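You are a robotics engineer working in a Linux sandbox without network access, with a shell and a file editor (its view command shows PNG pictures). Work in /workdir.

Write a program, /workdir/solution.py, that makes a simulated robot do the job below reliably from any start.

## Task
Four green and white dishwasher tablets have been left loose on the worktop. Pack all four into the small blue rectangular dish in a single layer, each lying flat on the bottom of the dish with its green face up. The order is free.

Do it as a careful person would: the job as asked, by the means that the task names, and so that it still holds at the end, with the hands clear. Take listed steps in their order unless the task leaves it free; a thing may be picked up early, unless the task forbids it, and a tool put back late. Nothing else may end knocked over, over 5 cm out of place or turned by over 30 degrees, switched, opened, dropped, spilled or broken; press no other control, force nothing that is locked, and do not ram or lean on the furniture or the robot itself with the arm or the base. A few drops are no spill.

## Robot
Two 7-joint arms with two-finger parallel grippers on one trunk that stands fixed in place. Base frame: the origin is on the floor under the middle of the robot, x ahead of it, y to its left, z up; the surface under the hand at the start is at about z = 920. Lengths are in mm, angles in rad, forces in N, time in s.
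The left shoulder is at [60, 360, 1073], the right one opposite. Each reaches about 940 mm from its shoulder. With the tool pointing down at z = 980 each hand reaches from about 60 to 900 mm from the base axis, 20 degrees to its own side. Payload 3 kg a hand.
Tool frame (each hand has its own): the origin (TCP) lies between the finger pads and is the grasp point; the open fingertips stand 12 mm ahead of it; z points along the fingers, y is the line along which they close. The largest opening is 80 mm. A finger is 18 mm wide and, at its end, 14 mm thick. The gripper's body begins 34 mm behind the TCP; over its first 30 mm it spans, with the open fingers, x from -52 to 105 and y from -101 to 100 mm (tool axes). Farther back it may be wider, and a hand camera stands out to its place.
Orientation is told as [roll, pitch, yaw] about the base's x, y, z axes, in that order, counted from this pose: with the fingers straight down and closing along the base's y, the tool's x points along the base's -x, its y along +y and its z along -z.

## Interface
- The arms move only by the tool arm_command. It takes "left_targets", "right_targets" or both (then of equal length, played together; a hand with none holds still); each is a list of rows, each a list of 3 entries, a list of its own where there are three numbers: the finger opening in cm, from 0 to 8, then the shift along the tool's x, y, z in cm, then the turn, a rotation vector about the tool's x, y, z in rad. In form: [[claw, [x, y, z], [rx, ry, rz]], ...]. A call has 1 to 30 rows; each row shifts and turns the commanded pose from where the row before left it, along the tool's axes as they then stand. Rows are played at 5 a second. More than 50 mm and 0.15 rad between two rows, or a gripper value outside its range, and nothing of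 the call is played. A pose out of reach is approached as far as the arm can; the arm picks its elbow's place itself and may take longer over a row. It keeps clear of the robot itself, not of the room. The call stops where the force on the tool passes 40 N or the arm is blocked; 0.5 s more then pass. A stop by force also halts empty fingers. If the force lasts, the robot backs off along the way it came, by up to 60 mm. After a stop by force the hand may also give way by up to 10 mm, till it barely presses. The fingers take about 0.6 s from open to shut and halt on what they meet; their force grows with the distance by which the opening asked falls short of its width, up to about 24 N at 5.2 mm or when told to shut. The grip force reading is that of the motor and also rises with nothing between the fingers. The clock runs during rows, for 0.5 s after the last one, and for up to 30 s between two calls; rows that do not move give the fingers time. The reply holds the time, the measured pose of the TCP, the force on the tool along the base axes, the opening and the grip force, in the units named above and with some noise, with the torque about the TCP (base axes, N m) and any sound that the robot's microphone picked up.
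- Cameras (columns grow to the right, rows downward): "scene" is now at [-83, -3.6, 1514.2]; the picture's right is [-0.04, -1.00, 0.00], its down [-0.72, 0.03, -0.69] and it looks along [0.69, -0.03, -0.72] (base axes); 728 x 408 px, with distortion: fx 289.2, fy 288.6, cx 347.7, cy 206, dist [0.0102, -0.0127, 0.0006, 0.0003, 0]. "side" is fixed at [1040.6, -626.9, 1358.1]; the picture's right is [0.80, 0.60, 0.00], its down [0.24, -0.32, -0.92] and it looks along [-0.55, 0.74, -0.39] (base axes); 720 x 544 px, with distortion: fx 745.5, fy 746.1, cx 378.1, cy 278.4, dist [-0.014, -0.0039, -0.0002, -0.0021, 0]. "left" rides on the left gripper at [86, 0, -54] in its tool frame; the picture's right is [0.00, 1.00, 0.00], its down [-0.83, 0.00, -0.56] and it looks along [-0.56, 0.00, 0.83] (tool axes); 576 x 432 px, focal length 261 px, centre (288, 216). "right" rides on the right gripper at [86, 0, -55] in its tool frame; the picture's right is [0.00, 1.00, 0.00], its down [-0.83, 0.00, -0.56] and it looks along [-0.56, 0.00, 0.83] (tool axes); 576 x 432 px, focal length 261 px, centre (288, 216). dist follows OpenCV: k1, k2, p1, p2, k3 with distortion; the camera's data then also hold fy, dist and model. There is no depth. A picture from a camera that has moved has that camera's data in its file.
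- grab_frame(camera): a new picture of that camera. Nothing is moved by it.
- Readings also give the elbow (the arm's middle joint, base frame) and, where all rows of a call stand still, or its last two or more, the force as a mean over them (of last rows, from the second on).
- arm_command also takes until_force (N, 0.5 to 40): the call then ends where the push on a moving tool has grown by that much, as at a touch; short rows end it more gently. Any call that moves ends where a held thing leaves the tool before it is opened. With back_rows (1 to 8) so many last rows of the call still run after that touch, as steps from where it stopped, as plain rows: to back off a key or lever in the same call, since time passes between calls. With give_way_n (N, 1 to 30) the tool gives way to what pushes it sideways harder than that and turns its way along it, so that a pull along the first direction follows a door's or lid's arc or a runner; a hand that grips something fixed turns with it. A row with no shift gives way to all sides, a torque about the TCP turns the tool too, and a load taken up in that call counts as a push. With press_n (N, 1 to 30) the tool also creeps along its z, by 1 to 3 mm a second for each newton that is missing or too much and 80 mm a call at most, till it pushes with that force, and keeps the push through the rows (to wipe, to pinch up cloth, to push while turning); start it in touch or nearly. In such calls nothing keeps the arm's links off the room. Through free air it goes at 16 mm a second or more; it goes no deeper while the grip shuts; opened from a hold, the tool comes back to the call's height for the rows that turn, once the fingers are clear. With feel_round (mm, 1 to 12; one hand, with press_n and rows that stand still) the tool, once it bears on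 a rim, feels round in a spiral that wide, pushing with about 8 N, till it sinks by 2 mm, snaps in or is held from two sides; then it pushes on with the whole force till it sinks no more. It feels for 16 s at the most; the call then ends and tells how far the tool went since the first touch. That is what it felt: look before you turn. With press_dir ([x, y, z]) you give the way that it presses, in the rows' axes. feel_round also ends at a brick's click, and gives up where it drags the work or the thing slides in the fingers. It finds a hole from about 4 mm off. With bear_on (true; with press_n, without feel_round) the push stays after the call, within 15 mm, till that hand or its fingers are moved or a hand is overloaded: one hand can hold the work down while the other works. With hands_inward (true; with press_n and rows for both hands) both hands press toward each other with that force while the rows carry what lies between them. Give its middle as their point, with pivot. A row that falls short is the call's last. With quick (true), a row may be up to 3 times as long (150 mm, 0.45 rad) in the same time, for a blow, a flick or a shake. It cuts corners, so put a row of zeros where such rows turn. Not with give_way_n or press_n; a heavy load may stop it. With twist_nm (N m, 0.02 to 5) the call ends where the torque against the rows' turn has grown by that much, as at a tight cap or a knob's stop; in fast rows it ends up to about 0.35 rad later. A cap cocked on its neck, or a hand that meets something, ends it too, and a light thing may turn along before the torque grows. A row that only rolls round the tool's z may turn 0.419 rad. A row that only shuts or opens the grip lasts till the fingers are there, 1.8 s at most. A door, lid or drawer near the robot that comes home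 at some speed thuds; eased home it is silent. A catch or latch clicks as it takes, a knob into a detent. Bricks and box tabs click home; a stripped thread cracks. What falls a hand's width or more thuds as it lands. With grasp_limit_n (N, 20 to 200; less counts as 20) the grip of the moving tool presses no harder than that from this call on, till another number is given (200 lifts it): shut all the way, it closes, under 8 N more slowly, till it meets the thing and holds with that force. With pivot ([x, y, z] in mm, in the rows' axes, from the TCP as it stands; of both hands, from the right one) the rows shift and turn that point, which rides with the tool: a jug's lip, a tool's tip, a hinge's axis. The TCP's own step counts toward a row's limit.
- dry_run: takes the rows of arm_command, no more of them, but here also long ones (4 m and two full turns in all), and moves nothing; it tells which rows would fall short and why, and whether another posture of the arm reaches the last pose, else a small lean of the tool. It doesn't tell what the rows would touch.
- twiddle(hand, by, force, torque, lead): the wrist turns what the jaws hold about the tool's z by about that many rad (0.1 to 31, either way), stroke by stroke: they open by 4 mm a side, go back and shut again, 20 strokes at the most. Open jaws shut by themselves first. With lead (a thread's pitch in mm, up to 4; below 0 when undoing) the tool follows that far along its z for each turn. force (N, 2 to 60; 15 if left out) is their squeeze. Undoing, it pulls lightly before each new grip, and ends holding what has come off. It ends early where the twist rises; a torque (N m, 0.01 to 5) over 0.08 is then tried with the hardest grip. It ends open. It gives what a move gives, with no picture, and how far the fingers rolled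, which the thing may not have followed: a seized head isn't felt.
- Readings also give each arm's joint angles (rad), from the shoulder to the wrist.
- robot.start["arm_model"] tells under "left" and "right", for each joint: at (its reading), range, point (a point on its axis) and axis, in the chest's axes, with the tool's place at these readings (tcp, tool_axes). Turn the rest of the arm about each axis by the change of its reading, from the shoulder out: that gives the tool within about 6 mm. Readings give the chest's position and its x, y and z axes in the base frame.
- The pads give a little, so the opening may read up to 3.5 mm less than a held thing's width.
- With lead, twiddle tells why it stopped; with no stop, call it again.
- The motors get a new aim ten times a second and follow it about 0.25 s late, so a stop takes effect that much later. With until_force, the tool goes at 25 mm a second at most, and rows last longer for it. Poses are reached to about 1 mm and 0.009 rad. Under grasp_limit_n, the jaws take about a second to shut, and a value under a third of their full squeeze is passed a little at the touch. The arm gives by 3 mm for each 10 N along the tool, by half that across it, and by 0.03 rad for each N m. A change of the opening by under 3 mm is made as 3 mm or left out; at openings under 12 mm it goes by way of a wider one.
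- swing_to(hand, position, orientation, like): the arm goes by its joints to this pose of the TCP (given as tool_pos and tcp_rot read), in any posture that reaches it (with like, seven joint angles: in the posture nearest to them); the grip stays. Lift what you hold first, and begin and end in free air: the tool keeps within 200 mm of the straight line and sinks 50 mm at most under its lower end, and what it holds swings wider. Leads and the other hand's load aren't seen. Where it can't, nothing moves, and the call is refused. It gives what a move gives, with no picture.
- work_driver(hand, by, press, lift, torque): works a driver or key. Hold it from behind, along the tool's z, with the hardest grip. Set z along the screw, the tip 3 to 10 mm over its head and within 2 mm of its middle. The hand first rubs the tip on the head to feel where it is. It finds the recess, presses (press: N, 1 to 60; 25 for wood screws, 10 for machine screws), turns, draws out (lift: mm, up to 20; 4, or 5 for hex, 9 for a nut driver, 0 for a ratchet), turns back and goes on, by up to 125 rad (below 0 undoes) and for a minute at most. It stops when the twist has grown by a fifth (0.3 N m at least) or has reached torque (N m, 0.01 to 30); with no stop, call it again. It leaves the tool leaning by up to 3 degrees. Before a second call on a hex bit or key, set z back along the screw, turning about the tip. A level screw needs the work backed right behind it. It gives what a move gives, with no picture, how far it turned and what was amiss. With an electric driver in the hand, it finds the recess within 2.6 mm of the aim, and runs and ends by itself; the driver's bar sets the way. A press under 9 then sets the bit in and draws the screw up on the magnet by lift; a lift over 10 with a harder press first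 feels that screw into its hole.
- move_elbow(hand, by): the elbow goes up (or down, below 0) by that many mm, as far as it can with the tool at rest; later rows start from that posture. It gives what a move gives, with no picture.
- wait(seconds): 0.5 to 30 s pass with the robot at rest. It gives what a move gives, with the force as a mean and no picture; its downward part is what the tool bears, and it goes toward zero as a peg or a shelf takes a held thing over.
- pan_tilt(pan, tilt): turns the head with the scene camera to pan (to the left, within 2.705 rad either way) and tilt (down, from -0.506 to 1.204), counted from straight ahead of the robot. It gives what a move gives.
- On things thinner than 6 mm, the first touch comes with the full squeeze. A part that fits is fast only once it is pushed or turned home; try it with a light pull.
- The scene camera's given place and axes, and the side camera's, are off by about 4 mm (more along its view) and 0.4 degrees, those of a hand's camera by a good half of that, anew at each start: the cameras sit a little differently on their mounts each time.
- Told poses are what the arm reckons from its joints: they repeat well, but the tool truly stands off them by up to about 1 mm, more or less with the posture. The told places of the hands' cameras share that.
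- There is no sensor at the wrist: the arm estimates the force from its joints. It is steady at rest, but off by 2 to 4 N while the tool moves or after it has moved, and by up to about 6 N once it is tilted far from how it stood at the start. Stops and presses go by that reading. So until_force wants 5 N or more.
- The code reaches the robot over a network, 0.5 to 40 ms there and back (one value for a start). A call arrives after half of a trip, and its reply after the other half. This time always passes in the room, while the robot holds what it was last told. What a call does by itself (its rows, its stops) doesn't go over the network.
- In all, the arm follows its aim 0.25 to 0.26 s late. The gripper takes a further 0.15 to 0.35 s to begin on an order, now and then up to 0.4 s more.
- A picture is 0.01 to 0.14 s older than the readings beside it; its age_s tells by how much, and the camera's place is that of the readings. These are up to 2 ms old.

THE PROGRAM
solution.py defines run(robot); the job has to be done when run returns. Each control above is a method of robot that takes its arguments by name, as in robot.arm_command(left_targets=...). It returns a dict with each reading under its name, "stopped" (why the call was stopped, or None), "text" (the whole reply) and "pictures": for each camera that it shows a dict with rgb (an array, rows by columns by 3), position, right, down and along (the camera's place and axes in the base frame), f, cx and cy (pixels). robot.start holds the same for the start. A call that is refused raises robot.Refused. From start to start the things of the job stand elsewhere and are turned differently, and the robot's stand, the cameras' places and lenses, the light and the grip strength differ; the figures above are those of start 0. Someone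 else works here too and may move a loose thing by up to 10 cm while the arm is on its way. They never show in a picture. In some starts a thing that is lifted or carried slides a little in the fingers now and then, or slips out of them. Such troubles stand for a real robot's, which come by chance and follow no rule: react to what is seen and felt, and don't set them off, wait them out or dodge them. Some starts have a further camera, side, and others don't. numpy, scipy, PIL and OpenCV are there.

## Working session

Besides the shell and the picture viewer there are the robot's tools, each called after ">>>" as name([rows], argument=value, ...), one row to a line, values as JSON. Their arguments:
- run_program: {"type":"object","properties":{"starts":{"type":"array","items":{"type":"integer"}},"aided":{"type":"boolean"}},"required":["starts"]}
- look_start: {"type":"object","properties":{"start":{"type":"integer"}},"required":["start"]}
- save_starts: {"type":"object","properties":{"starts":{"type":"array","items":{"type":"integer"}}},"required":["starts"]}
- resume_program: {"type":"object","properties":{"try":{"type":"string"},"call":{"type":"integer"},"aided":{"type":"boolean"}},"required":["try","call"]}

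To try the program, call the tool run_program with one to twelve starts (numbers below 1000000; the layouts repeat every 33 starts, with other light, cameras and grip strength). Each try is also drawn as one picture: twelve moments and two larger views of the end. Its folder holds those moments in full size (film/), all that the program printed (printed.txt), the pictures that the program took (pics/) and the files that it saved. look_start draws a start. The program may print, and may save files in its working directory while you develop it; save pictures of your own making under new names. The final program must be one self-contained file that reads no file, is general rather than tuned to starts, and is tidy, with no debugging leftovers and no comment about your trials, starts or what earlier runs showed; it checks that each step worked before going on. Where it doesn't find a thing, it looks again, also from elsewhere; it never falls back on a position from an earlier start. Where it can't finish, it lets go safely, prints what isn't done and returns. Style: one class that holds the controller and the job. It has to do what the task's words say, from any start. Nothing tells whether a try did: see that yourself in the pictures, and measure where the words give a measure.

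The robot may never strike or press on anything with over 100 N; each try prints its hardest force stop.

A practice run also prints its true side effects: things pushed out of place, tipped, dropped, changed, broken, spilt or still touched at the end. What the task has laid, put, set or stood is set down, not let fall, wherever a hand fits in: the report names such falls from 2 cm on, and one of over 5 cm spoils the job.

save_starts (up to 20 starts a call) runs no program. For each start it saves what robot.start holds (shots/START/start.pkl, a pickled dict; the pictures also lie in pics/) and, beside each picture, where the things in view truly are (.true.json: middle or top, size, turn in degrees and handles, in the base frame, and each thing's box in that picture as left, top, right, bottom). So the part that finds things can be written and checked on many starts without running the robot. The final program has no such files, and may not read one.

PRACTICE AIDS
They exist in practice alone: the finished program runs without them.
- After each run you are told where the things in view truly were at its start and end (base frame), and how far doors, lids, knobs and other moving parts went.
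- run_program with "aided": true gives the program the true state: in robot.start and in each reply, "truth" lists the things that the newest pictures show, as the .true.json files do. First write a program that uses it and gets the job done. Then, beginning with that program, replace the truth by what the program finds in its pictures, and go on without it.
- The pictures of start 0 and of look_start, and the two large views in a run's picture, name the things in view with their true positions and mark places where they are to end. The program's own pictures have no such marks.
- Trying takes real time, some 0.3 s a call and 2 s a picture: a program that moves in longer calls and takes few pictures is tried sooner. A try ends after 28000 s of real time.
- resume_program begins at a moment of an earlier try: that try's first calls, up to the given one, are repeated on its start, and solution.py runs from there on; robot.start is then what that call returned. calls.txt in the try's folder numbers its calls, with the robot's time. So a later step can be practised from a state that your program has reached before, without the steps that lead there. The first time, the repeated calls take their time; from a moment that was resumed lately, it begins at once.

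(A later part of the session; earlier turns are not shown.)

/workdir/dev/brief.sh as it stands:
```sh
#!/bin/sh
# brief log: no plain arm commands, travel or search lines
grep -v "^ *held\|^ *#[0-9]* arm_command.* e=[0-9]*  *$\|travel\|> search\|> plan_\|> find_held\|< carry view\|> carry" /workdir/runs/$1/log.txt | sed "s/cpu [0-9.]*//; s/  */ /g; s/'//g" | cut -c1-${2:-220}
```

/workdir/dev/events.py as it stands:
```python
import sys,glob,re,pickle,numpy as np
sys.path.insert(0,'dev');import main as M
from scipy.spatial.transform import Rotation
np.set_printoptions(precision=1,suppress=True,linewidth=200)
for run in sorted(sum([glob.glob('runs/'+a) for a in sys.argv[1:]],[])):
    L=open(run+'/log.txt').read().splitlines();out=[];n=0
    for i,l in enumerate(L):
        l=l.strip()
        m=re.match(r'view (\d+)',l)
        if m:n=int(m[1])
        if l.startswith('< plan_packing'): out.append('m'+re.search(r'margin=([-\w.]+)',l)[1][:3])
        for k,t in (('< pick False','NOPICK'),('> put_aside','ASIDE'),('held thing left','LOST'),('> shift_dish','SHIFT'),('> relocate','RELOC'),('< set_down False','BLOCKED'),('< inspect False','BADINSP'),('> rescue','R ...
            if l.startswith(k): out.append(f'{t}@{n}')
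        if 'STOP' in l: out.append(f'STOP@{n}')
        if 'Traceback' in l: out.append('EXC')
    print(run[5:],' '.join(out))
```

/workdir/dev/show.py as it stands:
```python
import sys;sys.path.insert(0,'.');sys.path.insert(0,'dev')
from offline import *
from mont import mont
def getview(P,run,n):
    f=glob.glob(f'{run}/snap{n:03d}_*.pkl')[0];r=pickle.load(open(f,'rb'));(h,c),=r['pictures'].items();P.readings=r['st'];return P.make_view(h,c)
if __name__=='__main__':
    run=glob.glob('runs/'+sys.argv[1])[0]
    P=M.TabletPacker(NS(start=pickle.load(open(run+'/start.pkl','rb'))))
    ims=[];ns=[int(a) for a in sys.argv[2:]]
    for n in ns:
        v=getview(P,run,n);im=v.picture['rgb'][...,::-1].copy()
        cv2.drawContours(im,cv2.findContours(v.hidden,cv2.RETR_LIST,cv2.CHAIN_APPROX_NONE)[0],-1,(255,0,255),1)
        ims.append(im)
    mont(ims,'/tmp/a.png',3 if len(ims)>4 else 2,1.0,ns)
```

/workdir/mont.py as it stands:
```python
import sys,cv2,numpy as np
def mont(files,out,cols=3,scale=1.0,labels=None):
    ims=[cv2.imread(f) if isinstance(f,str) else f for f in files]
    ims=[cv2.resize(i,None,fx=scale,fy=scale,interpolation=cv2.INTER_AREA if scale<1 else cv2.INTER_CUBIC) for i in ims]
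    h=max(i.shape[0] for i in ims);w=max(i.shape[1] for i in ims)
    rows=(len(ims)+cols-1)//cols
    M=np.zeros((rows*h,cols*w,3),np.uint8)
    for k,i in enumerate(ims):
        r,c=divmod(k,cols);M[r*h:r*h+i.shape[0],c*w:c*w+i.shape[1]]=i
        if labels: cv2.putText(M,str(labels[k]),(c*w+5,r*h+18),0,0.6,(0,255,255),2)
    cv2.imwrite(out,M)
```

View /tmp/a.png

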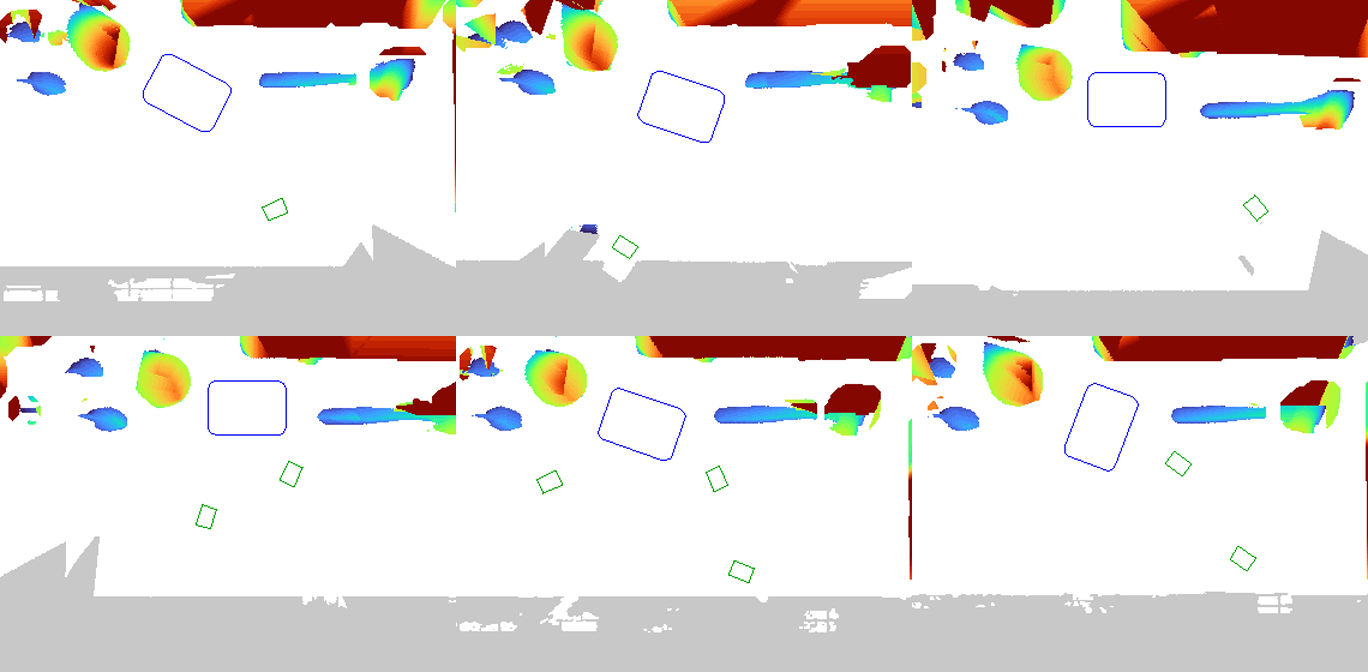

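>>> run_program(starts=[110,116,117,118,119,120,121,122,123,124,125,126], aided=true)

```text
start 110: the program ran to its end; ended at 154 s after 81 calls; force stops 0; side effects: none; picture: runs/011_start110/film.png
truly, at the start (base frame, mm): dishwasher tablet middle [628.0, 229.0, 927.0], turned -65.0 degrees; tablet dish top [727.0, 64.0, 924.0], turned 159.0 degrees; dishwasher tablet middle [588.0, 21.0, 927.0], turned 58.0 degrees; dishwasher tablet middle [665.0, -65.0, 927.0], turned 51.0 degrees; dishwasher tablet middle [507.0, -171.0, 927.0], turned -124.0 degrees; coffee tin lid middle [805.0, 205.0, 988.0], turned -90.0 degrees; tablet dish middle [727.0, 64.0, 934.0], turned 159.0 degrees; dish brush middle [750.0, -180.0, 940.0], turned -88.0 degrees; spoon middle [748.0, 360.0, 929.0], turned -97.0 degrees; ground coffee tin middle [805.0, 205.0, 955.0], turned -90.0 degrees; teaspoon middle [815.0, 375.0, 927.0], turned -76.0 degrees; right hot plate heat dial middle [843.0, -270.0, 963.0], turned to 210.0 degrees (shut 210.0, open 0.0); left hot plate heat dial middle [843.0, -40.0, 963.0], turned to 210.0 degrees (shut 210.0, open 0.0); kettle switch middle [893.0, 207.0, 958.0], turned to 0.0 degrees (shut 0.0, open 14.0)
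truly, at the end (base frame, mm): dishwasher tablet middle [730.0, 84.0, 931.0], turned -21.0 degrees; tablet dish top [727.0, 64.0, 924.0], turned 159.0 degrees; dishwasher tablet middle [717.0, 46.0, 931.0], turned -21.0 degrees; dishwasher tablet middle [763.0, 50.0, 931.0], turned 69.0 degrees; dishwasher tablet middle [687.0, 78.0, 931.0], turned -111.0 degrees; spoon middle [748.0, 360.0, 929.0], turned -97.0 degrees; tumbler middle [755.0, 645.0, 966.0], turned -90.0 degrees
truly, parts that move: right hot plate heat dial turns from 210 (shut) to 0 (open) degrees: 210 at the start, 210 to 210 on the way, 210 at the end; left hot plate heat dial turns from 210 (shut) to 0 (open) degrees: 210 at the start, 210 to 210 on the way, 210 at the end; kettle switch turns from 0 (shut) to 14 (open) degrees: 0 at the start, 0 to 0 on the way, 0 at the end; kettle lid turns from 0 (shut) to 82 (open) degrees: -0 at the start, -0 to -0 on the way, -0 at the end; store cupboard drawer slides from 0 (shut) to 585 (open) mm: 0 at the start, 0 to 0 on the way, 0 at the end; top drawer slides from 0 (shut) to 585 (open) mm: 0 at the start, 0 to 0 on the way, 0 at the end; kitchen scale tare button slides from 0 (shut) to 2 (open) mm: -0 at the start, -0 to -0 on the way, -0 at the end
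All four tablets lie flat in the dish, green face up.

start 116: the program ran to its end; ended at 149 s after 81 calls; force stops 0; side effects: none; picture: runs/011_start116/film.png
truly, at the start (base frame, mm): dishwasher tablet middle [468.0, 99.0, 927.0], turned 56.0 degrees; tablet dish top [701.0, 4.0, 924.0], turned -109.0 degrees; dishwasher tablet middle [593.0, 36.0, 927.0], turned 163.0 degrees; dishwasher tablet middle [586.0, -156.0, 927.0], turned -157.0 degrees; dishwasher tablet middle [546.0, -248.0, 927.0], turned 30.0 degrees; coffee tin lid middle [805.0, 155.0, 988.0], turned -90.0 degrees; spoon middle [748.0, 310.0, 929.0], turned -97.0 degrees; ground coffee tin middle [805.0, 155.0, 955.0], turned -90.0 degrees; tablet dish middle [701.0, 4.0, 934.0], turned -109.0 degrees; dish brush middle [750.0, -230.0, 940.0], turned -88.0 degrees; teaspoon middle [815.0, 325.0, 927.0], turned -76.0 degrees; kettle switch middle [893.0, 157.0, 958.0], turned to 0.0 degrees (shut 0.0, open 14.0); right hot plate heat dial middle [843.0, -320.0, 963.0], turned to 210.0 degrees (shut 210.0, open 0.0); mug middle [798.0, 475.0, 967.0], turned 155.0 degrees; kettle middle [990.0, 181.0, 1034.0], turned -90.0 degrees; left hot plate heat dial middle [843.0, -90.0, 963.0], turned to 210.0 degrees (shut 210.0, open 0.0)
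truly, at the end (base frame, mm): dishwasher tablet middle [688.0, -33.0, 931.0], turned -19.0 degrees; tablet dish top [701.0, 4.0, 924.0], turned -109.0 degrees; dishwasher tablet middle [714.0, 39.0, 931.0], turned 161.0 degrees; dishwasher tablet middle [682.0, 11.0, 931.0], turned -109.0 degrees; dishwasher tablet middle [716.0, -2.0, 931.0], turned 71.0 degrees; tumbler middle [755.0, 595.0, 966.0], turned -90.0 degrees
truly, parts that move: kettle switch turns from 0 (shut) to 14 (open) degrees: 0 at the start, 0 to 0 on the way, 0 at the end; right hot plate heat dial turns from 210 (shut) to 0 (open) degrees: 210 at the start, 210 to 210 on the way, 210 at the end; left hot plate heat dial turns from 210 (shut) to 0 (open) degrees: 210 at the start, 210 to 210 on the way, 210 at the end; store cupboard drawer slides from 0 (shut) to 585 (open) mm: 0 at the start, 0 to 0 on the way, 0 at the end; top drawer slides from 0 (shut) to 585 (open) mm: 0 at the start, 0 to 0 on the way, 0 at the end
All four tablets lie flat in the dish, green face up.

start 117: the program ran to its end; ended at 204 s after 110 calls; force stops 0; side effects: none; picture: runs/011_start117/film.png
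truly, at the start (base frame, mm): dishwasher tablet middle [498.0, 169.0, 927.0], turned -157.0 degrees; tablet dish top [715.0, 20.0, 924.0], turned -90.0 degrees; dishwasher tablet middle [617.0, 105.0, 927.0], turned -20.0 degrees; dishwasher tablet middle [612.0, -92.0, 927.0], turned 122.0 degrees; dishwasher tablet middle [534.0, -196.0, 927.0], turned -140.0 degrees; dish brush middle [700.0, -230.0, 940.0], turned -88.0 degrees; right hot plate heat dial middle [793.0, -320.0, 963.0], turned to 210.0 degrees (shut 210.0, open 0.0); coffee tin lid middle [755.0, 155.0, 988.0], turned -90.0 degrees; spoon middle [698.0, 310.0, 929.0], turned -97.0 degrees; ground coffee tin middle [755.0, 155.0, 955.0], turned -90.0 degrees; left hot plate heat dial middle [793.0, -90.0, 963.0], turned to 210.0 degrees (shut 210.0, open 0.0); teaspoon middle [765.0, 325.0, 927.0], turned -76.0 degrees; tablet dish middle [715.0, 20.0, 934.0], turned -90.0 degrees; kettle switch middle [843.0, 157.0, 958.0], turned to 0.0 degrees (shut 0.0, open 14.0); hot plate middle [935.0, -205.0, 962.0], turned -90.0 degrees; mug middle [748.0, 475.0, 967.0], turned 155.0 degrees
truly, at the end (base frame, mm): dishwasher tablet middle [676.0, -12.0, 931.0], turned 180.0 degrees; tablet dish top [677.0, 27.0, 924.0], turned -90.0 degrees; dishwasher tablet middle [675.0, 65.0, 931.0], turned -1.0 degrees; dishwasher tablet middle [692.0, 28.0, 931.0], turned 90.0 degrees; dishwasher tablet middle [657.0, 26.0, 931.0], turned -90.0 degrees; tumbler middle [705.0, 595.0, 966.0], turned -90.0 degrees; mug middle [748.0, 475.0, 967.0], turned 155.0 degrees; spoon middle [698.0, 310.0, 929.0], turned -97.0 degrees; dish brush middle [700.0, -230.0, 940.0], turned -88.0 degrees
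truly, parts that move: right hot plate heat dial turns from 210 (shut) to 0 (open) degrees: 210 at the start, 210 to 210 on the way, 210 at the end; left hot plate heat dial turns from 210 (shut) to 0 (open) degrees: 210 at the start, 210 to 210 on the way, 210 at the end; kettle switch turns from 0 (shut) to 14 (open) degrees: 0 at the start, 0 to 0 on the way, 0 at the end; kettle lid turns from 0 (shut) to 82 (open) degrees: -0 at the start, -0 to -0 on the way, -0 at the end; store cupboard drawer slides from 0 (shut) to 585 (open) mm: 0 at the start, 0 to 0 on the way, 0 at the end; top drawer slides from 0 (shut) to 585 (open) mm: 0 at the start, 0 to 0 on the way, 0 at the end; kitchen scale tare button slides from 0 (shut) to 2 (open) mm: -0 at the start, -0 to -0 on the way, -0 at the end; second drawer slides from 0 (shut) to 585 (open) mm: 0 at the start, 0 to 0 on the way, 0 at the end
All four tablets lie flat in the dish, green face up.

start 118: the program ran to its end; ended at 237 s after 120 calls; force stops 0; side effects: none; picture: runs/011_start118/film.png
truly, at the start (base frame, mm): dishwasher tablet middle [541.0, 60.0, 927.0], turned -164.0 degrees; tablet dish top [765.0, -30.0, 924.0], turned -90.0 degrees; dishwasher tablet middle [623.0, -24.0, 927.0], turned 28.0 degrees; dishwasher tablet middle [650.0, -107.0, 927.0], turned -24.0 degrees; dishwasher tablet middle [521.0, -139.0, 927.0], turned 13.0 degrees; coffee tin lid middle [805.0, 105.0, 988.0], turned -90.0 degrees; spoon middle [748.0, 260.0, 929.0], turned -97.0 degrees; dish brush middle [750.0, -280.0, 940.0], turned -88.0 degrees; ground coffee tin middle [805.0, 105.0, 955.0], turned -90.0 degrees; teaspoon middle [815.0, 275.0, 927.0], turned -76.0 degrees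; kettle lid middle [991.0, 159.0, 1135.0], turned to -0.0 degrees (shut 0.0, open 82.0); right hot plate heat dial middle [843.0, -370.0, 963.0], turned to 210.0 degrees (shut 210.0, open 0.0); mug middle [798.0, 425.0, 967.0], turned 155.0 degrees; kettle switch middle [893.0, 107.0, 958.0], turned to 0.0 degrees (shut 0.0, open 14.0); kitchen scale tare button middle [899.0, 330.0, 939.0], slid to -0.0 (shut 0.0, open 2.0); tablet dish middle [765.0, -30.0, 934.0], turned -90.0 degrees
truly, at the end (base frame, mm): dishwasher tablet middle [726.0, 2.0, 931.0], turned 177.0 degrees; tablet dish top [727.0, -36.0, 924.0], turned -90.0 degrees; dishwasher tablet middle [706.0, -35.0, 931.0], turned 90.0 degrees; dishwasher tablet middle [742.0, -35.0, 931.0], turned -80.0 degrees; dishwasher tablet middle [725.0, -75.0, 931.0], turned 0.0 degrees; tumbler middle [755.0, 545.0, 966.0], turned -90.0 degrees; dish brush middle [750.0, -280.0, 940.0], turned -88.0 degrees
truly, parts that move: kettle lid turns from 0 (shut) to 82 (open) degrees: -0 at the start, -0 to -0 on the way, -0 at the end; right hot plate heat dial turns from 210 (shut) to 0 (open) degrees: 210 at the start, 210 to 210 on the way, 210 at the end; kettle switch turns from 0 (shut) to 14 (open) degrees: 0 at the start, 0 to 0 on the way, 0 at the end; kitchen scale tare button slides from 0 (shut) to 2 (open) mm: -0 at the start, -0 to -0 on the way, -0 at the end; left hot plate heat dial turns from 210 (shut) to 0 (open) degrees: 210 at the start, 210 to 210 on the way, 210 at the end; store cupboard drawer slides from 0 (shut) to 585 (open) mm: 0 at the start, 0 to 0 on the way, 0 at the end; top drawer slides from 0 (shut) to 585 (open) mm: 0 at the start, 0 to 0 on the way, 0 at the end
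All four tablets lie flat in the dish, green face up.

start 119: the program ran to its end; ended at 143 s after 80 calls; force stops 0; side effects: none; picture: runs/011_start119/film.png
truly, at the start (base frame, mm): dishwasher tablet middle [569.0, 121.0, 927.0], turned 65.0 degrees; tablet dish top [703.0, 20.0, 924.0], turned -92.0 degrees; dishwasher tablet middle [597.0, 6.0, 927.0], turned 44.0 degrees; dishwasher tablet middle [586.0, -43.0, 927.0], turned -177.0 degrees; dishwasher tablet middle [688.0, -185.0, 927.0], turned 48.0 degrees; tablet dish middle [703.0, 20.0, 934.0], turned -92.0 degrees; dish brush middle [800.0, -230.0, 940.0], turned -88.0 degrees; spoon middle [798.0, 310.0, 929.0], turned -97.0 degrees; coffee tin lid middle [855.0, 155.0, 988.0], turned -90.0 degrees; ground coffee tin middle [855.0, 155.0, 955.0], turned -90.0 degrees; left hot plate heat dial middle [893.0, -90.0, 963.0], turned to 210.0 degrees (shut 210.0, open 0.0)
truly, at the end (base frame, mm): dishwasher tablet middle [725.0, 19.0, 931.0], turned 88.0 degrees; tablet dish top [703.0, 20.0, 924.0], turned -92.0 degrees; dishwasher tablet middle [705.0, 63.0, 931.0], turned -2.0 degrees; dishwasher tablet middle [702.0, -19.0, 931.0], turned 179.0 degrees; dishwasher tablet middle [689.0, 19.0, 931.0], turned 88.0 degrees
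truly, parts that move: left hot plate heat dial turns from 210 (shut) to 0 (open) degrees: 210 at the start, 210 to 210 on the way, 210 at the end; kettle switch turns from 0 (shut) to 14 (open) degrees: 0 at the start, 0 to 0 on the way, 0 at the end; store cupboard drawer slides from 0 (shut) to 585 (open) mm: 0 at the start, 0 to 0 on the way, 0 at the end; right hot plate heat dial turns from 210 (shut) to 0 (open) degrees: 210 at the start, 210 to 210 on the way, 210 at the end; kettle lid turns from 0 (shut) to 82 (open) degrees: -0 at the start, -0 to -0 on the way, -0 at the end; top drawer slides from 0 (shut) to 585 (open) mm: 0 at the start, 0 to 0 on the way, 0 at the end
All four tablets lie flat in the dish, green face up.

start 120: the program ran to its end; ended at 196 s after 106 calls; force stops 0; side effects: none; picture: runs/011_start120/film.png
truly, at the start (base frame, mm): dishwasher tablet middle [578.0, 210.0, 927.0], turned 138.0 degrees; tablet dish top [715.0, 20.0, 924.0], turned -90.0 degrees; dishwasher tablet middle [636.0, 43.0, 927.0], turned -27.0 degrees; dishwasher tablet middle [542.0, -44.0, 927.0], turned 171.0 degrees; dishwasher tablet middle [464.0, -193.0, 927.0], turned -144.0 degrees; dish brush middle [700.0, -230.0, 940.0], turned -88.0 degrees; coffee tin lid middle [755.0, 155.0, 988.0], turned -90.0 degrees; spoon middle [698.0, 310.0, 929.0], turned -97.0 degrees; right hot plate heat dial middle [793.0, -320.0, 963.0], turned to 210.0 degrees (shut 210.0, open 0.0); ground coffee tin middle [755.0, 155.0, 955.0], turned -90.0 degrees; teaspoon middle [765.0, 325.0, 927.0], turned -76.0 degrees; left hot plate heat dial middle [793.0, -90.0, 963.0], turned to 210.0 degrees (shut 210.0, open 0.0); kettle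 lid middle [941.0, 209.0, 1135.0], turned to -0.0 degrees (shut 0.0, open 82.0); kettle switch middle [843.0, 157.0, 958.0], turned to 0.0 degrees (shut 0.0, open 14.0); tablet dish middle [715.0, 20.0, 934.0], turned -90.0 degrees; mug middle [748.0, 475.0, 967.0], turned 155.0 degrees
truly, at the end (base frame, mm): dishwasher tablet middle [694.0, -6.0, 931.0], turned -180.0 degrees; tablet dish top [715.0, 20.0, 924.0], turned -90.0 degrees; dishwasher tablet middle [714.0, 29.0, 931.0], turned 10.0 degrees; dishwasher tablet middle [735.0, -5.0, 931.0], turned 180.0 degrees; dishwasher tablet middle [715.0, 61.0, 931.0], turned -170.0 degrees; tumbler middle [705.0, 595.0, 966.0], turned -90.0 degrees; mug middle [748.0, 475.0, 967.0], turned 155.0 degrees; spoon middle [698.0, 310.0, 929.0], turned -97.0 degrees; dish brush middle [700.0, -230.0, 940.0], turned -88.0 degrees
truly, parts that move: right hot plate heat dial turns from 210 (shut) to 0 (open) degrees: 210 at the start, 210 to 210 on the way, 210 at the end; left hot plate heat dial turns from 210 (shut) to 0 (open) degrees: 210 at the start, 210 to 210 on the way, 210 at the end; kettle lid turns from 0 (shut) to 82 (open) degrees: -0 at the start, -0 to -0 on the way, -0 at the end; kettle switch turns from 0 (shut) to 14 (open) degrees: 0 at the start, 0 to 0 on the way, 0 at the end; store cupboard drawer slides from 0 (shut) to 585 (open) mm: 0 at the start, 0 to 0 on the way, 0 at the end; kitchen scale tare button slides from 0 (shut) to 2 (open) mm: -0 at the start, -0 to -0 on the way, -0 at the end; top drawer slides from 0 (shut) to 585 (open) mm: 0 at the start, 0 to 0 on the way, 0 at the end
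All four tablets lie flat in the dish, green face up.

start 121: the program ran to its end; ended at 142 s after 79 calls; force stops 0; side effects: none; picture: runs/011_start121/film.png
truly, at the start (base frame, mm): dishwasher tablet middle [645.0, 222.0, 927.0], turned 66.0 degrees; tablet dish top [780.0, 44.0, 924.0], turned 1.0 degrees; dishwasher tablet middle [626.0, 8.0, 927.0], turned 22.0 degrees; dishwasher tablet middle [735.0, -39.0, 927.0], turned -38.0 degrees; dishwasher tablet middle [571.0, -109.0, 927.0], turned -68.0 degrees; spoon middle [798.0, 310.0, 929.0], turned -97.0 degrees; mug middle [848.0, 475.0, 967.0], turned 155.0 degrees; coffee tin lid middle [855.0, 155.0, 988.0], turned -90.0 degrees; teaspoon middle [865.0, 325.0, 927.0], turned -76.0 degrees; tumbler middle [805.0, 595.0, 966.0], turned -90.0 degrees; ground coffee tin middle [855.0, 155.0, 955.0], turned -90.0 degrees; dish brush middle [800.0, -230.0, 940.0], turned -88.0 degrees; kitchen scale tare button middle [949.0, 380.0, 939.0], slid to -0.0 (shut 0.0, open 2.0); tablet dish middle [780.0, 44.0, 934.0], turned 1.0 degrees
truly, at the end (base frame, mm): dishwasher tablet middle [774.0, 22.0, 931.0], turned 1.0 degrees; tablet dish top [780.0, 44.0, 924.0], turned 1.0 degrees; dishwasher tablet middle [770.0, 59.0, 931.0], turned 91.0 degrees; dishwasher tablet middle [739.0, 42.0, 931.0], turned -89.0 degrees; dishwasher tablet middle [814.0, 45.0, 931.0], turned -159.0 degrees
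truly, parts that move: kitchen scale tare button slides from 0 (shut) to 2 (open) mm: -0 at the start, -0 to -0 on the way, -0 at the end; left hot plate heat dial turns from 210 (shut) to 0 (open) degrees: 210 at the start, 210 to 210 on the way, 210 at the end; kettle switch turns from 0 (shut) to 14 (open) degrees: 0 at the start, 0 to 0 on the way, 0 at the end; right hot plate heat dial turns from 210 (shut) to 0 (open) degrees: 210 at the start, 210 to 210 on the way, 210 at the end; kettle lid turns from 0 (shut) to 82 (open) degrees: -0 at the start, -0 to -0 on the way, -0 at the end; top drawer slides from 0 (shut) to 585 (open) mm: 0 at the start, 0 to 0 on the way, 0 at the end; second drawer slides from 0 (shut) to 585 (open) mm: 0 at the start, 0 to 0 on the way, 0 at the end; store cupboard drawer slides from 0 (shut) to 585 (open) mm: 0 at the start, 0 to 0 on the way, 0 at the end
All four tablets lie flat in the dish, green face up.

start 122: the program ran to its end; ended at 161 s after 82 calls; force stops 0; side effects: none; picture: runs/011_start122/film.png
truly, at the start (base frame, mm): dishwasher tablet middle [610.0, 180.0, 927.0], turned 144.0 degrees; tablet dish top [743.0, 29.0, 924.0], turned -96.0 degrees; dishwasher tablet middle [581.0, 13.0, 927.0], turned -66.0 degrees; dishwasher tablet middle [663.0, -101.0, 927.0], turned 23.0 degrees; dishwasher tablet middle [510.0, -130.0, 927.0], turned -61.0 degrees; coffee tin lid middle [805.0, 155.0, 988.0], turned -90.0 degrees; spoon middle [748.0, 310.0, 929.0], turned -97.0 degrees; ground coffee tin middle [805.0, 155.0, 955.0], turned -90.0 degrees; dish brush middle [750.0, -230.0, 940.0], turned -88.0 degrees; tablet dish middle [743.0, 29.0, 934.0], turned -96.0 degrees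; teaspoon middle [815.0, 325.0, 927.0], turned -76.0 degrees; right hot plate heat dial middle [843.0, -320.0, 963.0], turned to 210.0 degrees (shut 210.0, open 0.0); kettle switch middle [893.0, 157.0, 958.0], turned to 0.0 degrees (shut 0.0, open 14.0); mug middle [798.0, 475.0, 967.0], turned 155.0 degrees; left hot plate heat dial middle [843.0, -90.0, 963.0], turned to 210.0 degrees (shut 210.0, open 0.0); kettle lid middle [991.0, 209.0, 1135.0], turned to -0.0 degrees (shut 0.0, open 82.0)
truly, at the end (base frame, mm): dishwasher tablet middle [718.0, 31.0, 931.0], turned 84.0 degrees; tablet dish top [743.0, 29.0, 924.0], turned -96.0 degrees; dishwasher tablet middle [746.0, -7.0, 931.0], turned -65.0 degrees; dishwasher tablet middle [746.0, 68.0, 931.0], turned 5.0 degrees; dishwasher tablet middle [758.0, 36.0, 931.0], turned 5.0 degrees; tumbler middle [755.0, 595.0, 966.0], turned -90.0 degrees
truly, parts that move: right hot plate heat dial turns from 210 (shut) to 0 (open) degrees: 210 at the start, 210 to 210 on the way, 210 at the end; kettle switch turns from 0 (shut) to 14 (open) degrees: 0 at the start, 0 to 0 on the way, 0 at the end; left hot plate heat dial turns from 210 (shut) to 0 (open) degrees: 210 at the start, 210 to 210 on the way, 210 at the end; kettle lid turns from 0 (shut) to 82 (open) degrees: -0 at the start, -0 to -0 on the way, -0 at the end; top drawer slides from 0 (shut) to 585 (open) mm: 0 at the start, 0 to 0 on the way, 0 at the end; store cupboard drawer slides from 0 (shut) to 585 (open) mm: 0 at the start, 0 to 0 on the way, 0 at the end
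All four tablets lie flat in the dish, green face up.

start 123: the program ran to its end; ended at 565 s after 346 calls; force stops 0; side effects: none; picture: runs/011_start123/film.png
truly, at the start (base frame, mm): dishwasher tablet middle [551.0, 51.0, 927.0], turned -72.0 degrees; tablet dish top [715.0, -30.0, 924.0], turned -90.0 degrees; dishwasher tablet middle [566.0, -23.0, 927.0], turned -107.0 degrees; dishwasher tablet middle [601.0, -77.0, 927.0], turned 78.0 degrees; dishwasher tablet middle [519.0, -233.0, 927.0], turned -41.0 degrees; dish brush middle [700.0, -280.0, 940.0], turned -88.0 degrees; spoon middle [698.0, 260.0, 929.0], turned -97.0 degrees; coffee tin lid middle [755.0, 105.0, 988.0], turned -90.0 degrees; left hot plate heat dial middle [793.0, -140.0, 963.0], turned to 210.0 degrees (shut 210.0, open 0.0); right hot plate heat dial middle [793.0, -370.0, 963.0], turned to 210.0 degrees (shut 210.0, open 0.0); tablet dish middle [715.0, -30.0, 934.0], turned -90.0 degrees; ground coffee tin middle [755.0, 105.0, 955.0], turned -90.0 degrees; teaspoon middle [765.0, 275.0, 927.0], turned -76.0 degrees; kettle switch middle [843.0, 107.0, 958.0], turned to 0.0 degrees (shut 0.0, open 14.0); mug middle [748.0, 425.0, 967.0], turned 155.0 degrees; store cupboard drawer middle [664.0, -232.0, 723.0], slid to 0.0 (shut 0.0, open 585.0)
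truly, at the end (base frame, mm): dishwasher tablet middle [715.0, 11.0, 931.0], turned 10.0 degrees; tablet dish top [715.0, -30.0, 924.0], turned -90.0 degrees; dishwasher tablet middle [738.0, -54.0, 931.0], turned 180.0 degrees; dishwasher tablet middle [716.0, -21.0, 931.0], turned 10.0 degrees; dishwasher tablet middle [695.0, -59.0, 931.0], turned 1.0 degrees; tumbler middle [705.0, 545.0, 966.0], turned -90.0 degrees; dish brush middle [700.0, -280.0, 940.0], turned -88.0 degrees; mug middle [748.0, 425.0, 967.0], turned 155.0 degrees; spoon middle [698.0, 260.0, 929.0], turned -97.0 degrees; espresso cup middle [755.0, 640.0, 948.0], turned -140.0 degrees
truly, parts that move: left hot plate heat dial turns from 210 (shut) to 0 (open) degrees: 210 at the start, 210 to 210 on the way, 210 at the end; right hot plate heat dial turns from 210 (shut) to 0 (open) degrees: 210 at the start, 210 to 210 on the way, 210 at the end; kettle switch turns from 0 (shut) to 14 (open) degrees: 0 at the start, 0 to 0 on the way, 0 at the end; store cupboard drawer slides from 0 (shut) to 585 (open) mm: 0 at the start, 0 to 0 on the way, 0 at the end; kettle lid turns from 0 (shut) to 82 (open) degrees: -0 at the start, -0 to -0 on the way, -0 at the end; top drawer slides from 0 (shut) to 585 (open) mm: 0 at the start, 0 to 0 on the way, 0 at the end
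All four tablets lie flat in the dish, green face up.

start 124: the program ran to its end; ended at 215 s after 114 calls; force stops 0; side effects: none; picture: runs/011_start124/film.png
truly, at the start (base frame, mm): dishwasher tablet middle [576.0, 224.0, 927.0], turned -65.0 degrees; tablet dish top [765.0, 70.0, 924.0], turned -90.0 degrees; dishwasher tablet middle [668.0, 155.0, 927.0], turned 20.0 degrees; dishwasher tablet middle [549.0, 31.0, 927.0], turned -36.0 degrees; dishwasher tablet middle [477.0, -84.0, 927.0], turned -127.0 degrees; dish brush middle [750.0, -180.0, 940.0], turned -88.0 degrees; right hot plate heat dial middle [843.0, -270.0, 963.0], turned to 210.0 degrees (shut 210.0, open 0.0); left hot plate heat dial middle [843.0, -40.0, 963.0], turned to 210.0 degrees (shut 210.0, open 0.0); spoon middle [748.0, 360.0, 929.0], turned -97.0 degrees; tablet dish middle [765.0, 70.0, 934.0], turned -90.0 degrees; coffee tin lid middle [805.0, 205.0, 988.0], turned -90.0 degrees
truly, at the end (base frame, mm): dishwasher tablet middle [710.0, 65.0, 931.0], turned -90.0 degrees; tablet dish top [728.0, 64.0, 924.0], turned -90.0 degrees; dishwasher tablet middle [745.0, 63.0, 931.0], turned 90.0 degrees; dishwasher tablet middle [727.0, 24.0, 931.0], turned 0.0 degrees; dishwasher tablet middle [729.0, 104.0, 931.0], turned 180.0 degrees; spoon middle [748.0, 360.0, 929.0], turned -97.0 degrees; tumbler middle [755.0, 645.0, 966.0], turned -90.0 degrees
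truly, parts that move: right hot plate heat dial turns from 210 (shut) to 0 (open) degrees: 210 at the start, 210 to 210 on the way, 210 at the end; left hot plate heat dial turns from 210 (shut) to 0 (open) degrees: 210 at the start, 210 to 210 on the way, 210 at the end; kettle switch turns from 0 (shut) to 14 (open) degrees: 0 at the start, 0 to 0 on the way, 0 at the end; kettle lid turns from 0 (shut) to 82 (open) degrees: -0 at the start, -0 to -0 on the way, -0 at the end; top drawer slides from 0 (shut) to 585 (open) mm: 0 at the start, 0 to 0 on the way, 0 at the end; kitchen scale tare button slides from 0 (shut) to 2 (open) mm: -0 at the start, -0 to -0 on the way, -0 at the end; store cupboard drawer slides from 0 (shut) to 585 (open) mm: 0 at the start, 0 to 0 on the way, 0 at the end; second drawer slides from 0 (shut) to 585 (open) mm: 0 at the start, 0 to 0 on the way, 0 at the end
All four tablets lie flat in the dish, green face up.

start 125: the program ran to its end; ended at 142 s after 80 calls; force stops 0; side effects: none; picture: runs/011_start125/film.png
truly, at the start (base frame, mm): dishwasher tablet middle [607.0, 230.0, 927.0], turned 128.0 degrees; tablet dish top [689.0, 66.0, 924.0], turned -3.0 degrees; dishwasher tablet middle [586.0, 138.0, 927.0], turned 89.0 degrees; dishwasher tablet middle [625.0, -55.0, 927.0], turned -72.0 degrees; dishwasher tablet middle [553.0, -121.0, 927.0], turned -164.0 degrees; dish brush middle [750.0, -180.0, 940.0], turned -88.0 degrees; tablet dish middle [689.0, 66.0, 934.0], turned -3.0 degrees; coffee tin lid middle [805.0, 205.0, 988.0], turned -90.0 degrees; spoon middle [748.0, 360.0, 929.0], turned -97.0 degrees; ground coffee tin middle [805.0, 205.0, 955.0], turned -90.0 degrees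; right hot plate heat dial middle [843.0, -270.0, 963.0], turned to 210.0 degrees (shut 210.0, open 0.0); left hot plate heat dial middle [843.0, -40.0, 963.0], turned to 210.0 degrees (shut 210.0, open 0.0)
truly, at the end (base frame, mm): dishwasher tablet middle [689.0, 88.0, 931.0], turned 176.0 degrees; tablet dish top [689.0, 66.0, 924.0], turned -3.0 degrees; dishwasher tablet middle [684.0, 50.0, 931.0], turned 177.0 degrees; dishwasher tablet middle [649.0, 68.0, 931.0], turned -93.0 degrees; dishwasher tablet middle [728.0, 64.0, 931.0], turned -96.0 degrees; spoon middle [748.0, 360.0, 929.0], turned -97.0 degrees; tumbler middle [755.0, 645.0, 966.0], turned -90.0 degrees
truly, parts that move: right hot plate heat dial turns from 210 (shut) to 0 (open) degrees: 210 at the start, 210 to 210 on the way, 210 at the end; left hot plate heat dial turns from 210 (shut) to 0 (open) degrees: 210 at the start, 210 to 210 on the way, 210 at the end; kettle switch turns from 0 (shut) to 14 (open) degrees: 0 at the start, 0 to 0 on the way, 0 at the end; store cupboard drawer slides from 0 (shut) to 585 (open) mm: 0 at the start, 0 to 0 on the way, 0 at the end; kettle lid turns from 0 (shut) to 82 (open) degrees: -0 at the start, -0 to -0 on the way, -0 at the end; top drawer slides from 0 (shut) to 585 (open) mm: 0 at the start, 0 to 0 on the way, 0 at the end; second drawer slides from 0 (shut) to 585 (open) mm: 0 at the start, 0 to 0 on the way, 0 at the end
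All four tablets lie flat in the dish, green face up.

start 126: the program ran to its end; ended at 157 s after 81 calls; force stops 0; side effects: none; picture: runs/011_start126/film.png
truly, at the start (base frame, mm): dishwasher tablet middle [555.0, 103.0, 927.0], turned 167.0 degrees; tablet dish top [732.0, 31.0, 924.0], turned 170.0 degrees; dishwasher tablet middle [603.0, 56.0, 927.0], turned -21.0 degrees; dishwasher tablet middle [617.0, -27.0, 927.0], turned -98.0 degrees; dishwasher tablet middle [668.0, -186.0, 927.0], turned 8.0 degrees; coffee tin lid middle [805.0, 155.0, 988.0], turned -90.0 degrees; spoon middle [748.0, 310.0, 929.0], turned -97.0 degrees; ground coffee tin middle [805.0, 155.0, 955.0], turned -90.0 degrees; tablet dish middle [732.0, 31.0, 934.0], turned 170.0 degrees; teaspoon middle [815.0, 325.0, 927.0], turned -76.0 degrees; kettle switch middle [893.0, 157.0, 958.0], turned to 0.0 degrees (shut 0.0, open 14.0); dish brush middle [750.0, -230.0, 940.0], turned -88.0 degrees; kettle lid middle [991.0, 209.0, 1135.0], turned to -0.0 degrees (shut 0.0, open 82.0); mug middle [798.0, 475.0, 967.0], turned 155.0 degrees; kitchen scale tare button middle [899.0, 380.0, 939.0], slid to -0.0 (shut 0.0, open 2.0); kettle middle [990.0, 182.0, 1034.0], turned -90.0 degrees
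truly, at the end (base frame, mm): dishwasher tablet middle [721.0, 7.0, 931.0], turned 170.0 degrees; tablet dish top [732.0, 31.0, 924.0], turned 170.0 degrees; dishwasher tablet middle [689.0, 39.0, 931.0], turned -101.0 degrees; dishwasher tablet middle [765.0, 31.0, 931.0], turned 20.0 degrees; dishwasher tablet middle [722.0, 48.0, 931.0], turned 81.0 degrees; tumbler middle [755.0, 595.0, 966.0], turned -90.0 degrees
truly, parts that move: kettle switch turns from 0 (shut) to 14 (open) degrees: 0 at the start, 0 to 0 on the way, 0 at the end; kettle lid turns from 0 (shut) to 82 (open) degrees: -0 at the start, -0 to -0 on the way, -0 at the end; kitchen scale tare button slides from 0 (shut) to 2 (open) mm: -0 at the start, -0 to -0 on the way, -0 at the end; left hot plate heat dial turns from 210 (shut) to 0 (open) degrees: 210 at the start, 210 to 210 on the way, 210 at the end; right hot plate heat dial turns from 210 (shut) to 0 (open) degrees: 210 at the start, 210 to 210 on the way, 210 at the end; top drawer slides from 0 (shut) to 585 (open) mm: 0 at the start, 0 to 0 on the way, 0 at the end; store cupboard drawer slides from 0 (shut) to 585 (open) mm: 0 at the start, 0 to 0 on the way, 0 at the end
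All four tablets lie flat in the dish, green face up.
```

```bash
cd /workdir; python3 dev/events.py '011*'; dev/brief.sh 011_start123 200 | grep -v "^ *view\|inspect\|> seize\|< seize True\|< pick True\|plan_packing" | cut -c1-190 | sed -n 1,70p
```

```text
011_start110 survey@0 m5.8 m5.8 STOP@14 m5.8 m5.8
011_start116 survey@0 m6.0 m6.0 m6.0 m6.0 STOP@22
011_start117 survey@0 m3.3 RELOC@8 ASIDE@9 m3.3 SHIFT@13 m6.0 m6.0 m6.0 m6.0
011_start118 survey@0 m3.2 RELOC@8 ASIDE@9 m3.3 SHIFT@13 m6.0 STOP@18 m6.0 m6.0 m6.0 STOP@29 m6.0
011_start119 survey@0 m5.8 m6.0 m6.0 m6.0
011_start120 survey@0 m4.3 m4.3 m4.3 m4.3 RELOC@24 ASIDE@25 m4.3
011_start121 survey@0 m4.9 m5.6 m5.6 STOP@18 m5.8
011_start122 survey@0 m3.8 STOP@10 m3.8 m3.8 m4.3
011_start123 survey@0 m3.3 RELOC@8 ASIDE@9 m3.7 NOPICK@14 exam@16 m3.7 STOP@21 exam@23 m4.3 STOP@28 m4.3 STOP@32 m3.7 m3.7 STOP@40 m4.3 ASIDE@44 m4.3 ASIDE@50 STOP@51 m4.3 ASIDE@56 STOP@57 m4.3 ASIDE@62 STOP@63 m4.3 ASIDE@68 m4.3 ASIDE@74 m4.3 ASIDE@80 m4.3 STOP@85 m4.3 ASIDE@89 m4.3 ASIDE@95 m4.3 ASIDE@101 m4.3 ASIDE@107 m4.3 STOP@113
011_start124 survey@0 m2.8 RELOC@8 ASIDE@9 m2.8 SHIFT@13 m6.0 m6.0 NOPICK@21 m6.0 m6.0 m6.0
011_start125 survey@0 m5.8 STOP@10 m6.0 m5.8 m6.0
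011_start126 survey@0 m5.5 m4.9 m4.9 m4.9
 > survey t=0.0 
 < plan_dish_shift {cost=0.14, margin=6.00, goal=[677.93 -23.82 1.57]} 
 > relocate t=37.9 [[{place=[601.53 -77.43 1.37], base=920.00}]] 
 > pick t=37.9 [{hand=left, pose=[601.53 -77.43 934.5 -0.2 0. ], span=35.00, opening=49.00, cost=0.01}] 
 > put_aside t=57.8 [0.00] 
 > set_down t=59.8 [[ 549.84 -104.86 934.69 -0.2 0. ]] 
 < relocate True 
 < plan_transfer [{hand=right, pose=[ 520.51 -232.96 934.5 -0.69 0. ], span=25.00, opening=39.00, cost=0.01}, [695.5 -56.25 938.5 0. 0. ]] 
 > pick t=73.1 [{hand=right, pose=[ 520.51 -232.96 934.5 -0.69 0. ], span=25.00, opening=39.00, cost=0.01}] 
 < pick False 
 > examine t=91.0 [[ 549.84 -104.86]] 
 < plan_transfer [{hand=right, pose=[ 462.2 -283.45 934.5 -0.61 0. ], span=25.00, opening=39.00, cost=0.01}, [695.36 -56.68 938.5 -0. 0. ]] 
 > pick t=99.2 [{hand=right, pose=[ 462.2 -283.45 934.5 -0.61 0. ], span=25.00, opening=39.00, cost=0.01}] 
 #55 arm_command r n=19 t=115.3 p=[ 591.8 -154. 977.2] r=[-0. 0. -0.19] F=[-0.2 -1.2 0.6] w=14.5 e=1361 STOP stopped in row 11 (right hand): the held thing left the tool; the commanded pose 
 > examine t=122.8 [[ 591.8 -154. ]] 
 < plan_transfer [{hand=right, pose=[ 565.28 -184.04 934.5 -0.28 0. ], span=25.00, opening=39.00, cost=0.01}, [695.56 -57.44 938.5 -0. 0. ]] 
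 > pick t=131.2 [{hand=right, pose=[ 565.28 -184.04 934.5 -0.28 0. ], span=25.00, opening=39.00, cost=0.01}] 
 #73 arm_command r n=13 t=145.4 p=[ 605.1 -143.5 975.4] r=[-0.01 0. -0.15] F=[-1.2 -1.6 2.3] w=17.0 e=1340 STOP stopped in row 6 (right hand): the held thing left the tool; the commanded pos
 < plan_transfer [{hand=right, pose=[ 575.6 -173.87 934.5 -0.24 0. ], span=25.00, opening=39.00, cost=0.01}, [696.81 -56.28 938.5 0. 0. ]] 
 > pick t=152.5 [{hand=right, pose=[ 575.6 -173.87 934.5 -0.24 0. ], span=25.00, opening=39.00, cost=0.01}] 
 > set_down t=168.4 [[695.28 -58.74 938.6 0.01 0. ]] 
 #86 arm_command r n=10 t=172.1 p=[695.2 -58.8 941. ] r=[0. 0. 0.01] F=[-0.3 -2.3 0.9] w=24.5 e=1244 STOP stopped in row 10 (right hand): the force on the tool changed by as much as was aske
 < plan_transfer [{hand=right, pose=[568.05 -25.12 936.11 1.27 0.21], span=25.00, opening=39.00, cost=0.02}, [734.92 -54.22 940.11 0. 0.21]] 
 > pick t=182.8 [{hand=right, pose=[568.05 -25.12 936.11 1.27 0.21], span=25.00, opening=39.00, cost=0.02}] 
 > set_down t=198.3 [[733.57 -54.44 940.82 -0. 0.21]] 
 < plan_transfer [{hand=right, pose=[ 548.57 -105.19 937.13 2.94 -0.42], span=35.00, opening=49.00, cost=0.04}, [715.94 -19.4 941.13 1.75 -0.42]] 
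 > pick t=212.5 [{hand=right, pose=[ 548.57 -105.19 937.13 2.94 -0.42], span=35.00, opening=49.00, cost=0.04}] 
 > set_down t=224.5 [[715.2 -19.97 941.26 1.75 -0.42]] 
 #116 arm_command r n=10 t=228.4 p=[715.4 -19.7 943.8] r=[0. 0.42 1.75] F=[ 0.7 -0.9 2.9] w=34.2 e=1193 STOP stopped in row 10 (right hand): the force on the tool changed by as much as was a
 < plan_transfer [{hand=right, pose=[551.95 48.97 936.11 0.31 0.21], span=35.00, opening=49.00, cost=0.02}, [716.83 8.01 940.11 1.75 0.21]] 
 > pick t=235.4 [{hand=right, pose=[551.95 48.97 936.11 0.31 0.21], span=35.00, opening=49.00, cost=0.02}] 
 > put_aside t=250.8 [0.21] 
 > set_down t=253.8 [[565.04 74.07 936.63 1.75 0.21]] 
 < plan_transfer [{hand=right, pose=[567.21 74.03 934.5 1.75 0. ], span=35.00, opening=49.00, cost=0.01}, [716.62 9.48 938.5 1.75 0. ]] 
 > pick t=264.9 [{hand=right, pose=[567.21 74.03 934.5 1.75 0. ], span=35.00, opening=49.00, cost=0.01}] 
 > put_aside t=276.5 [0.00] 
 > set_down t=279.2 [[550.12 29.83 934.83 1.75 0. ]] 
 #151 arm_command r n=10 t=282.8 p=[550.4 30.3 937.5] r=[-0.01 0. 1.75] F=[ 0. -1.3 2.6] w=34.5 e=1316 STOP stopped in row 10 (right hand): the force on the tool changed by as much as was as
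 < plan_transfer [{hand=right, pose=[553.16 30.48 936.11 1.76 0.21], span=35.00, opening=49.00, cost=0.02}, [716.76 8.03 940.11 1.75 0.21]] 
 > pick t=289.7 [{hand=right, pose=[553.16 30.48 936.11 1.76 0.21], span=35.00, opening=49.00, cost=0.02}] 
 > put_aside t=300.9 [0.21] 
 > set_down t=304.0 [[565.86 72.96 936.64 1.75 0.21]] 
 #169 arm_command r n=10 t=307.6 p=[565.9 73.7 938.4] r=[ 0. -0.21 1.75] F=[ 0. -0.3 2.4] w=34.2 e=1302 STOP stopped in row 10 (right hand): the force on the tool changed by as much as was a
 < plan_transfer [{hand=right, pose=[567.63 76.28 934.5 1.75 0. ], span=35.00, opening=49.00, cost=0.01}, [716.47 9.71 938.5 1.75 0. ]] 
 > pick t=315.0 [{hand=right, pose=[567.63 76.28 934.5 1.75 0. ], span=35.00, opening=49.00, cost=0.01}] 
 > put_aside t=326.7 [0.00] 
 > set_down t=329.2 [[549.77 30.02 934.36 1.75 0. ]] 
 #187 arm_command r n=10 t=331.4 p=[550.1 29.9 959.5] r=[0. 0. 1.75] F=[-0.7 -0.9 1.6] w=24.5 e=1321 STOP stopped in row 4 (right hand): the held thing left the tool; the commanded pose is n
 < plan_transfer [{hand=right, pose=[552.82 29.91 936.11 1.74 0.21], span=35.00, opening=49.00, cost=0.02}, [716.72 8.25 940.11 1.75 0.21]] 
 > pick t=337.4 [{hand=right, pose=[552.82 29.91 936.11 1.74 0.21], span=35.00, opening=49.00, cost=0.02}] 
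 > put_aside t=348.5 [0.21] 
 > set_down t=351.6 [[565.2 88.52 937.05 1.75 0.21]] 
 < plan_transfer [{hand=right, pose=[567.02 92.04 934.5 1.75 0. ], span=35.00, opening=49.00, cost=0.01}, [716.63 9.64 938.5 1.75 0. ]] 
 > pick t=362.4 [{hand=right, pose=[567.02 92.04 934.5 1.75 0. ], span=35.00, opening=49.00, cost=0.01}] 
 > put_aside t=373.9 [0.00] 
 > set_down t=376.4 [[549.62 29.94 934.06 1.75 0. ]] 
 < plan_transfer [{hand=right, pose=[551.54 30.67 936.11 1.74 0.21], span=35.00, opening=49.00, cost=0.02}, [716.72 8.05 940.11 1.75 0.21]] 
 > pick t=387.7 [{hand=right, pose=[551.54 30.67 936.11 1.74 0.21], span=35.00, opening=49.00, cost=0.02}] 
 > put_aside t=399.2 [0.21] 
 > set_down t=402.2 [[565.21 74.12 936.71 1.75 0.21]] 
 < plan_transfer [{hand=right, pose=[566.88 76.98 934.5 1.75 0. ], span=35.00, opening=49.00, cost=0.01}, [716.6 9.47 938.5 1.75 0. ]] 
 > pick t=413.2 [{hand=right, pose=[566.88 76.98 934.5 1.75 0. ], span=35.00, opening=49.00, cost=0.01}] 
 #253 arm_command r n=14 t=423.2 p=[583.7 19. 978.8] r=[ 0. -0.01 1.75] F=[-1.5 -0.4 0.6] w=24.5 e=1313 STOP stopped in row 6 (right hand): the held thing left the tool; the commanded pose i
 < plan_transfer [{hand=right, pose=[574.53 57.87 934.5 1.76 0. ], span=35.00, opening=49.00, cost=0.01}, [716.48 9.55 938.5 1.75 0. ]] 
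 > pick t=427.8 [{hand=right, pose=[574.53 57.87 934.5 1.76 0. ], span=35.00, opening=49.00, cost=0.01}] 
 > put_aside t=439.1 [0.00] 
 > set_down t=441.8 [[549.81 29.76 935.16 1.75 0. ]] 
 < plan_transfer [{hand=right, pose=[552.35 28.94 936.11 1.75 0.21], span=35.00, opening=49.00, cost=0.02}, [716.58 8. 940.11 1.75 0.21]] 
 > pick t=452.8 [{hand=right, pose=[552.35 28.94 936.11 1.75 0.21], span=35.00, opening=49.00, cost=0.02}] 
 > put_aside t=464.9 [0.21] 
```

```bash
cd /workdir; grep "view 4[0-9]\|view 5[0-9]" runs/011_start123/log.txt | sed "s/  */ /g; s/'//g" | cut -c1-130; python3 dev/show.py 011_start123 44 50 40 113
```

```text
 view 40 right dish ([715.72 -30.92 1.57], err[ 0.7 -0.9 0.2]) [([695.78 -60.03 0.02], 924.0, err[ 0.8 -1. -0.1]), ([738.25 -55.4 
 view 41 right dish ([716.22 -31.28 1.57], err[ 1.2 -1.3 0.1]) [([552.95 49.17 1.89], 920.0, err[ 2. -1.8 0. ]), ([696.34 -59.69 0
 view 42 right dish ([716.63 -30.55 1.57], err[ 1.6 -0.6 0.1]) [([553.34 49.42 1.88], 920.0, err[ 2.3 -1.6 -0. ]), ([696.49 -59.36
 view 43 right dish None [([736.35 -54.65 -0.01], 924.0, err[-1.6 -0.6 -0.8]), ([551.18 49.86 1.88], 920.0, err[ 0.2 -1.1 -0.1])] 
 view 44 right dish None [([716.98 -22.36 0.18], 924.0, err[ 1. -1.4 0.3]), ([696.25 -59.95 0.01], 924.0, err[ 1.3 -1. -0.2]), ([7
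 view 45 right dish None [] known 0 3 
 view 46 right dish None [([566.32 73.04 0.17], 920.0, err[ 1.3 -3. -0.3])] known 1 3 
 view 47 right dish ([715.95 -31.33 1.57], err[ 1. -1.3 0.1]) [([696.07 -59.8 0.02], 924.0, err[ 1.1 -0.8 0.2]), ([716.88 -21.94 3
 view 48 right dish ([716.71 -30.52 1.57], err[ 1.7 -0.5 0.1]) [([567.21 74.03 0.17], 920.0, err[ 2.2 -2. 0. ]), ([696.59 -59.21 0
 view 49 right dish None [([565.84 73.31 0.17], 920.0, err[ 0.8 -2.7 -0.3])] known 1 3 
 view 50 right dish None [([717.25 -22.35 0.18], 924.0, err[ 1.2 -1.3 0.1]), ([696.43 -59.78 0.02], 924.0, err[ 1.4 -0.8 -0.1]), (
 view 51 right dish None [] known 0 3 
 view 52 right dish None [([551.5 31.35 0.19], 920.0, err[ 1.5 -1.7 -0.3])] known 1 3 
 view 53 right dish ([715.94 -31.07 1.57], err[ 0.9 -1.1 0. ]) [([552.38 31.82 0.19], 920.0, err[ 2.4 -1.2 -0.1]), ([696.06 -59.53
 view 54 right dish ([716.58 -30.53 1.57], err[ 1.6 -0.5 0.1]) [([552.88 31.91 0.19], 920.0, err[ 2.9 -1.1 -0. ]), ([696.3 -59.31 
 view 55 right dish None [([551.64 30.69 0.19], 920.0, err[ 1.6 -2.3 -0.4])] known 1 3 
 view 56 right dish None [([716.99 -22.62 0.18], 924.0, err[ 1. -1.6 0.5]), ([696.4 -60.01 0.01], 924.0, err[ 1.4 -1. -0.3]), ([73
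 view 57 right dish None [] known 0 3 
 view 58 right dish None [([566.43 75. 0.18], 920.0, err[ 0.4 -2. 0.5])] known 1 3 
 view 59 right dish ([716.23 -31.03 1.57], err[ 1.2 -1. 0.1]) [([696.38 -59.56 0.02], 924.0, err[ 1.4 -0.6 0.1]), ([717.1 -21.64 3
```

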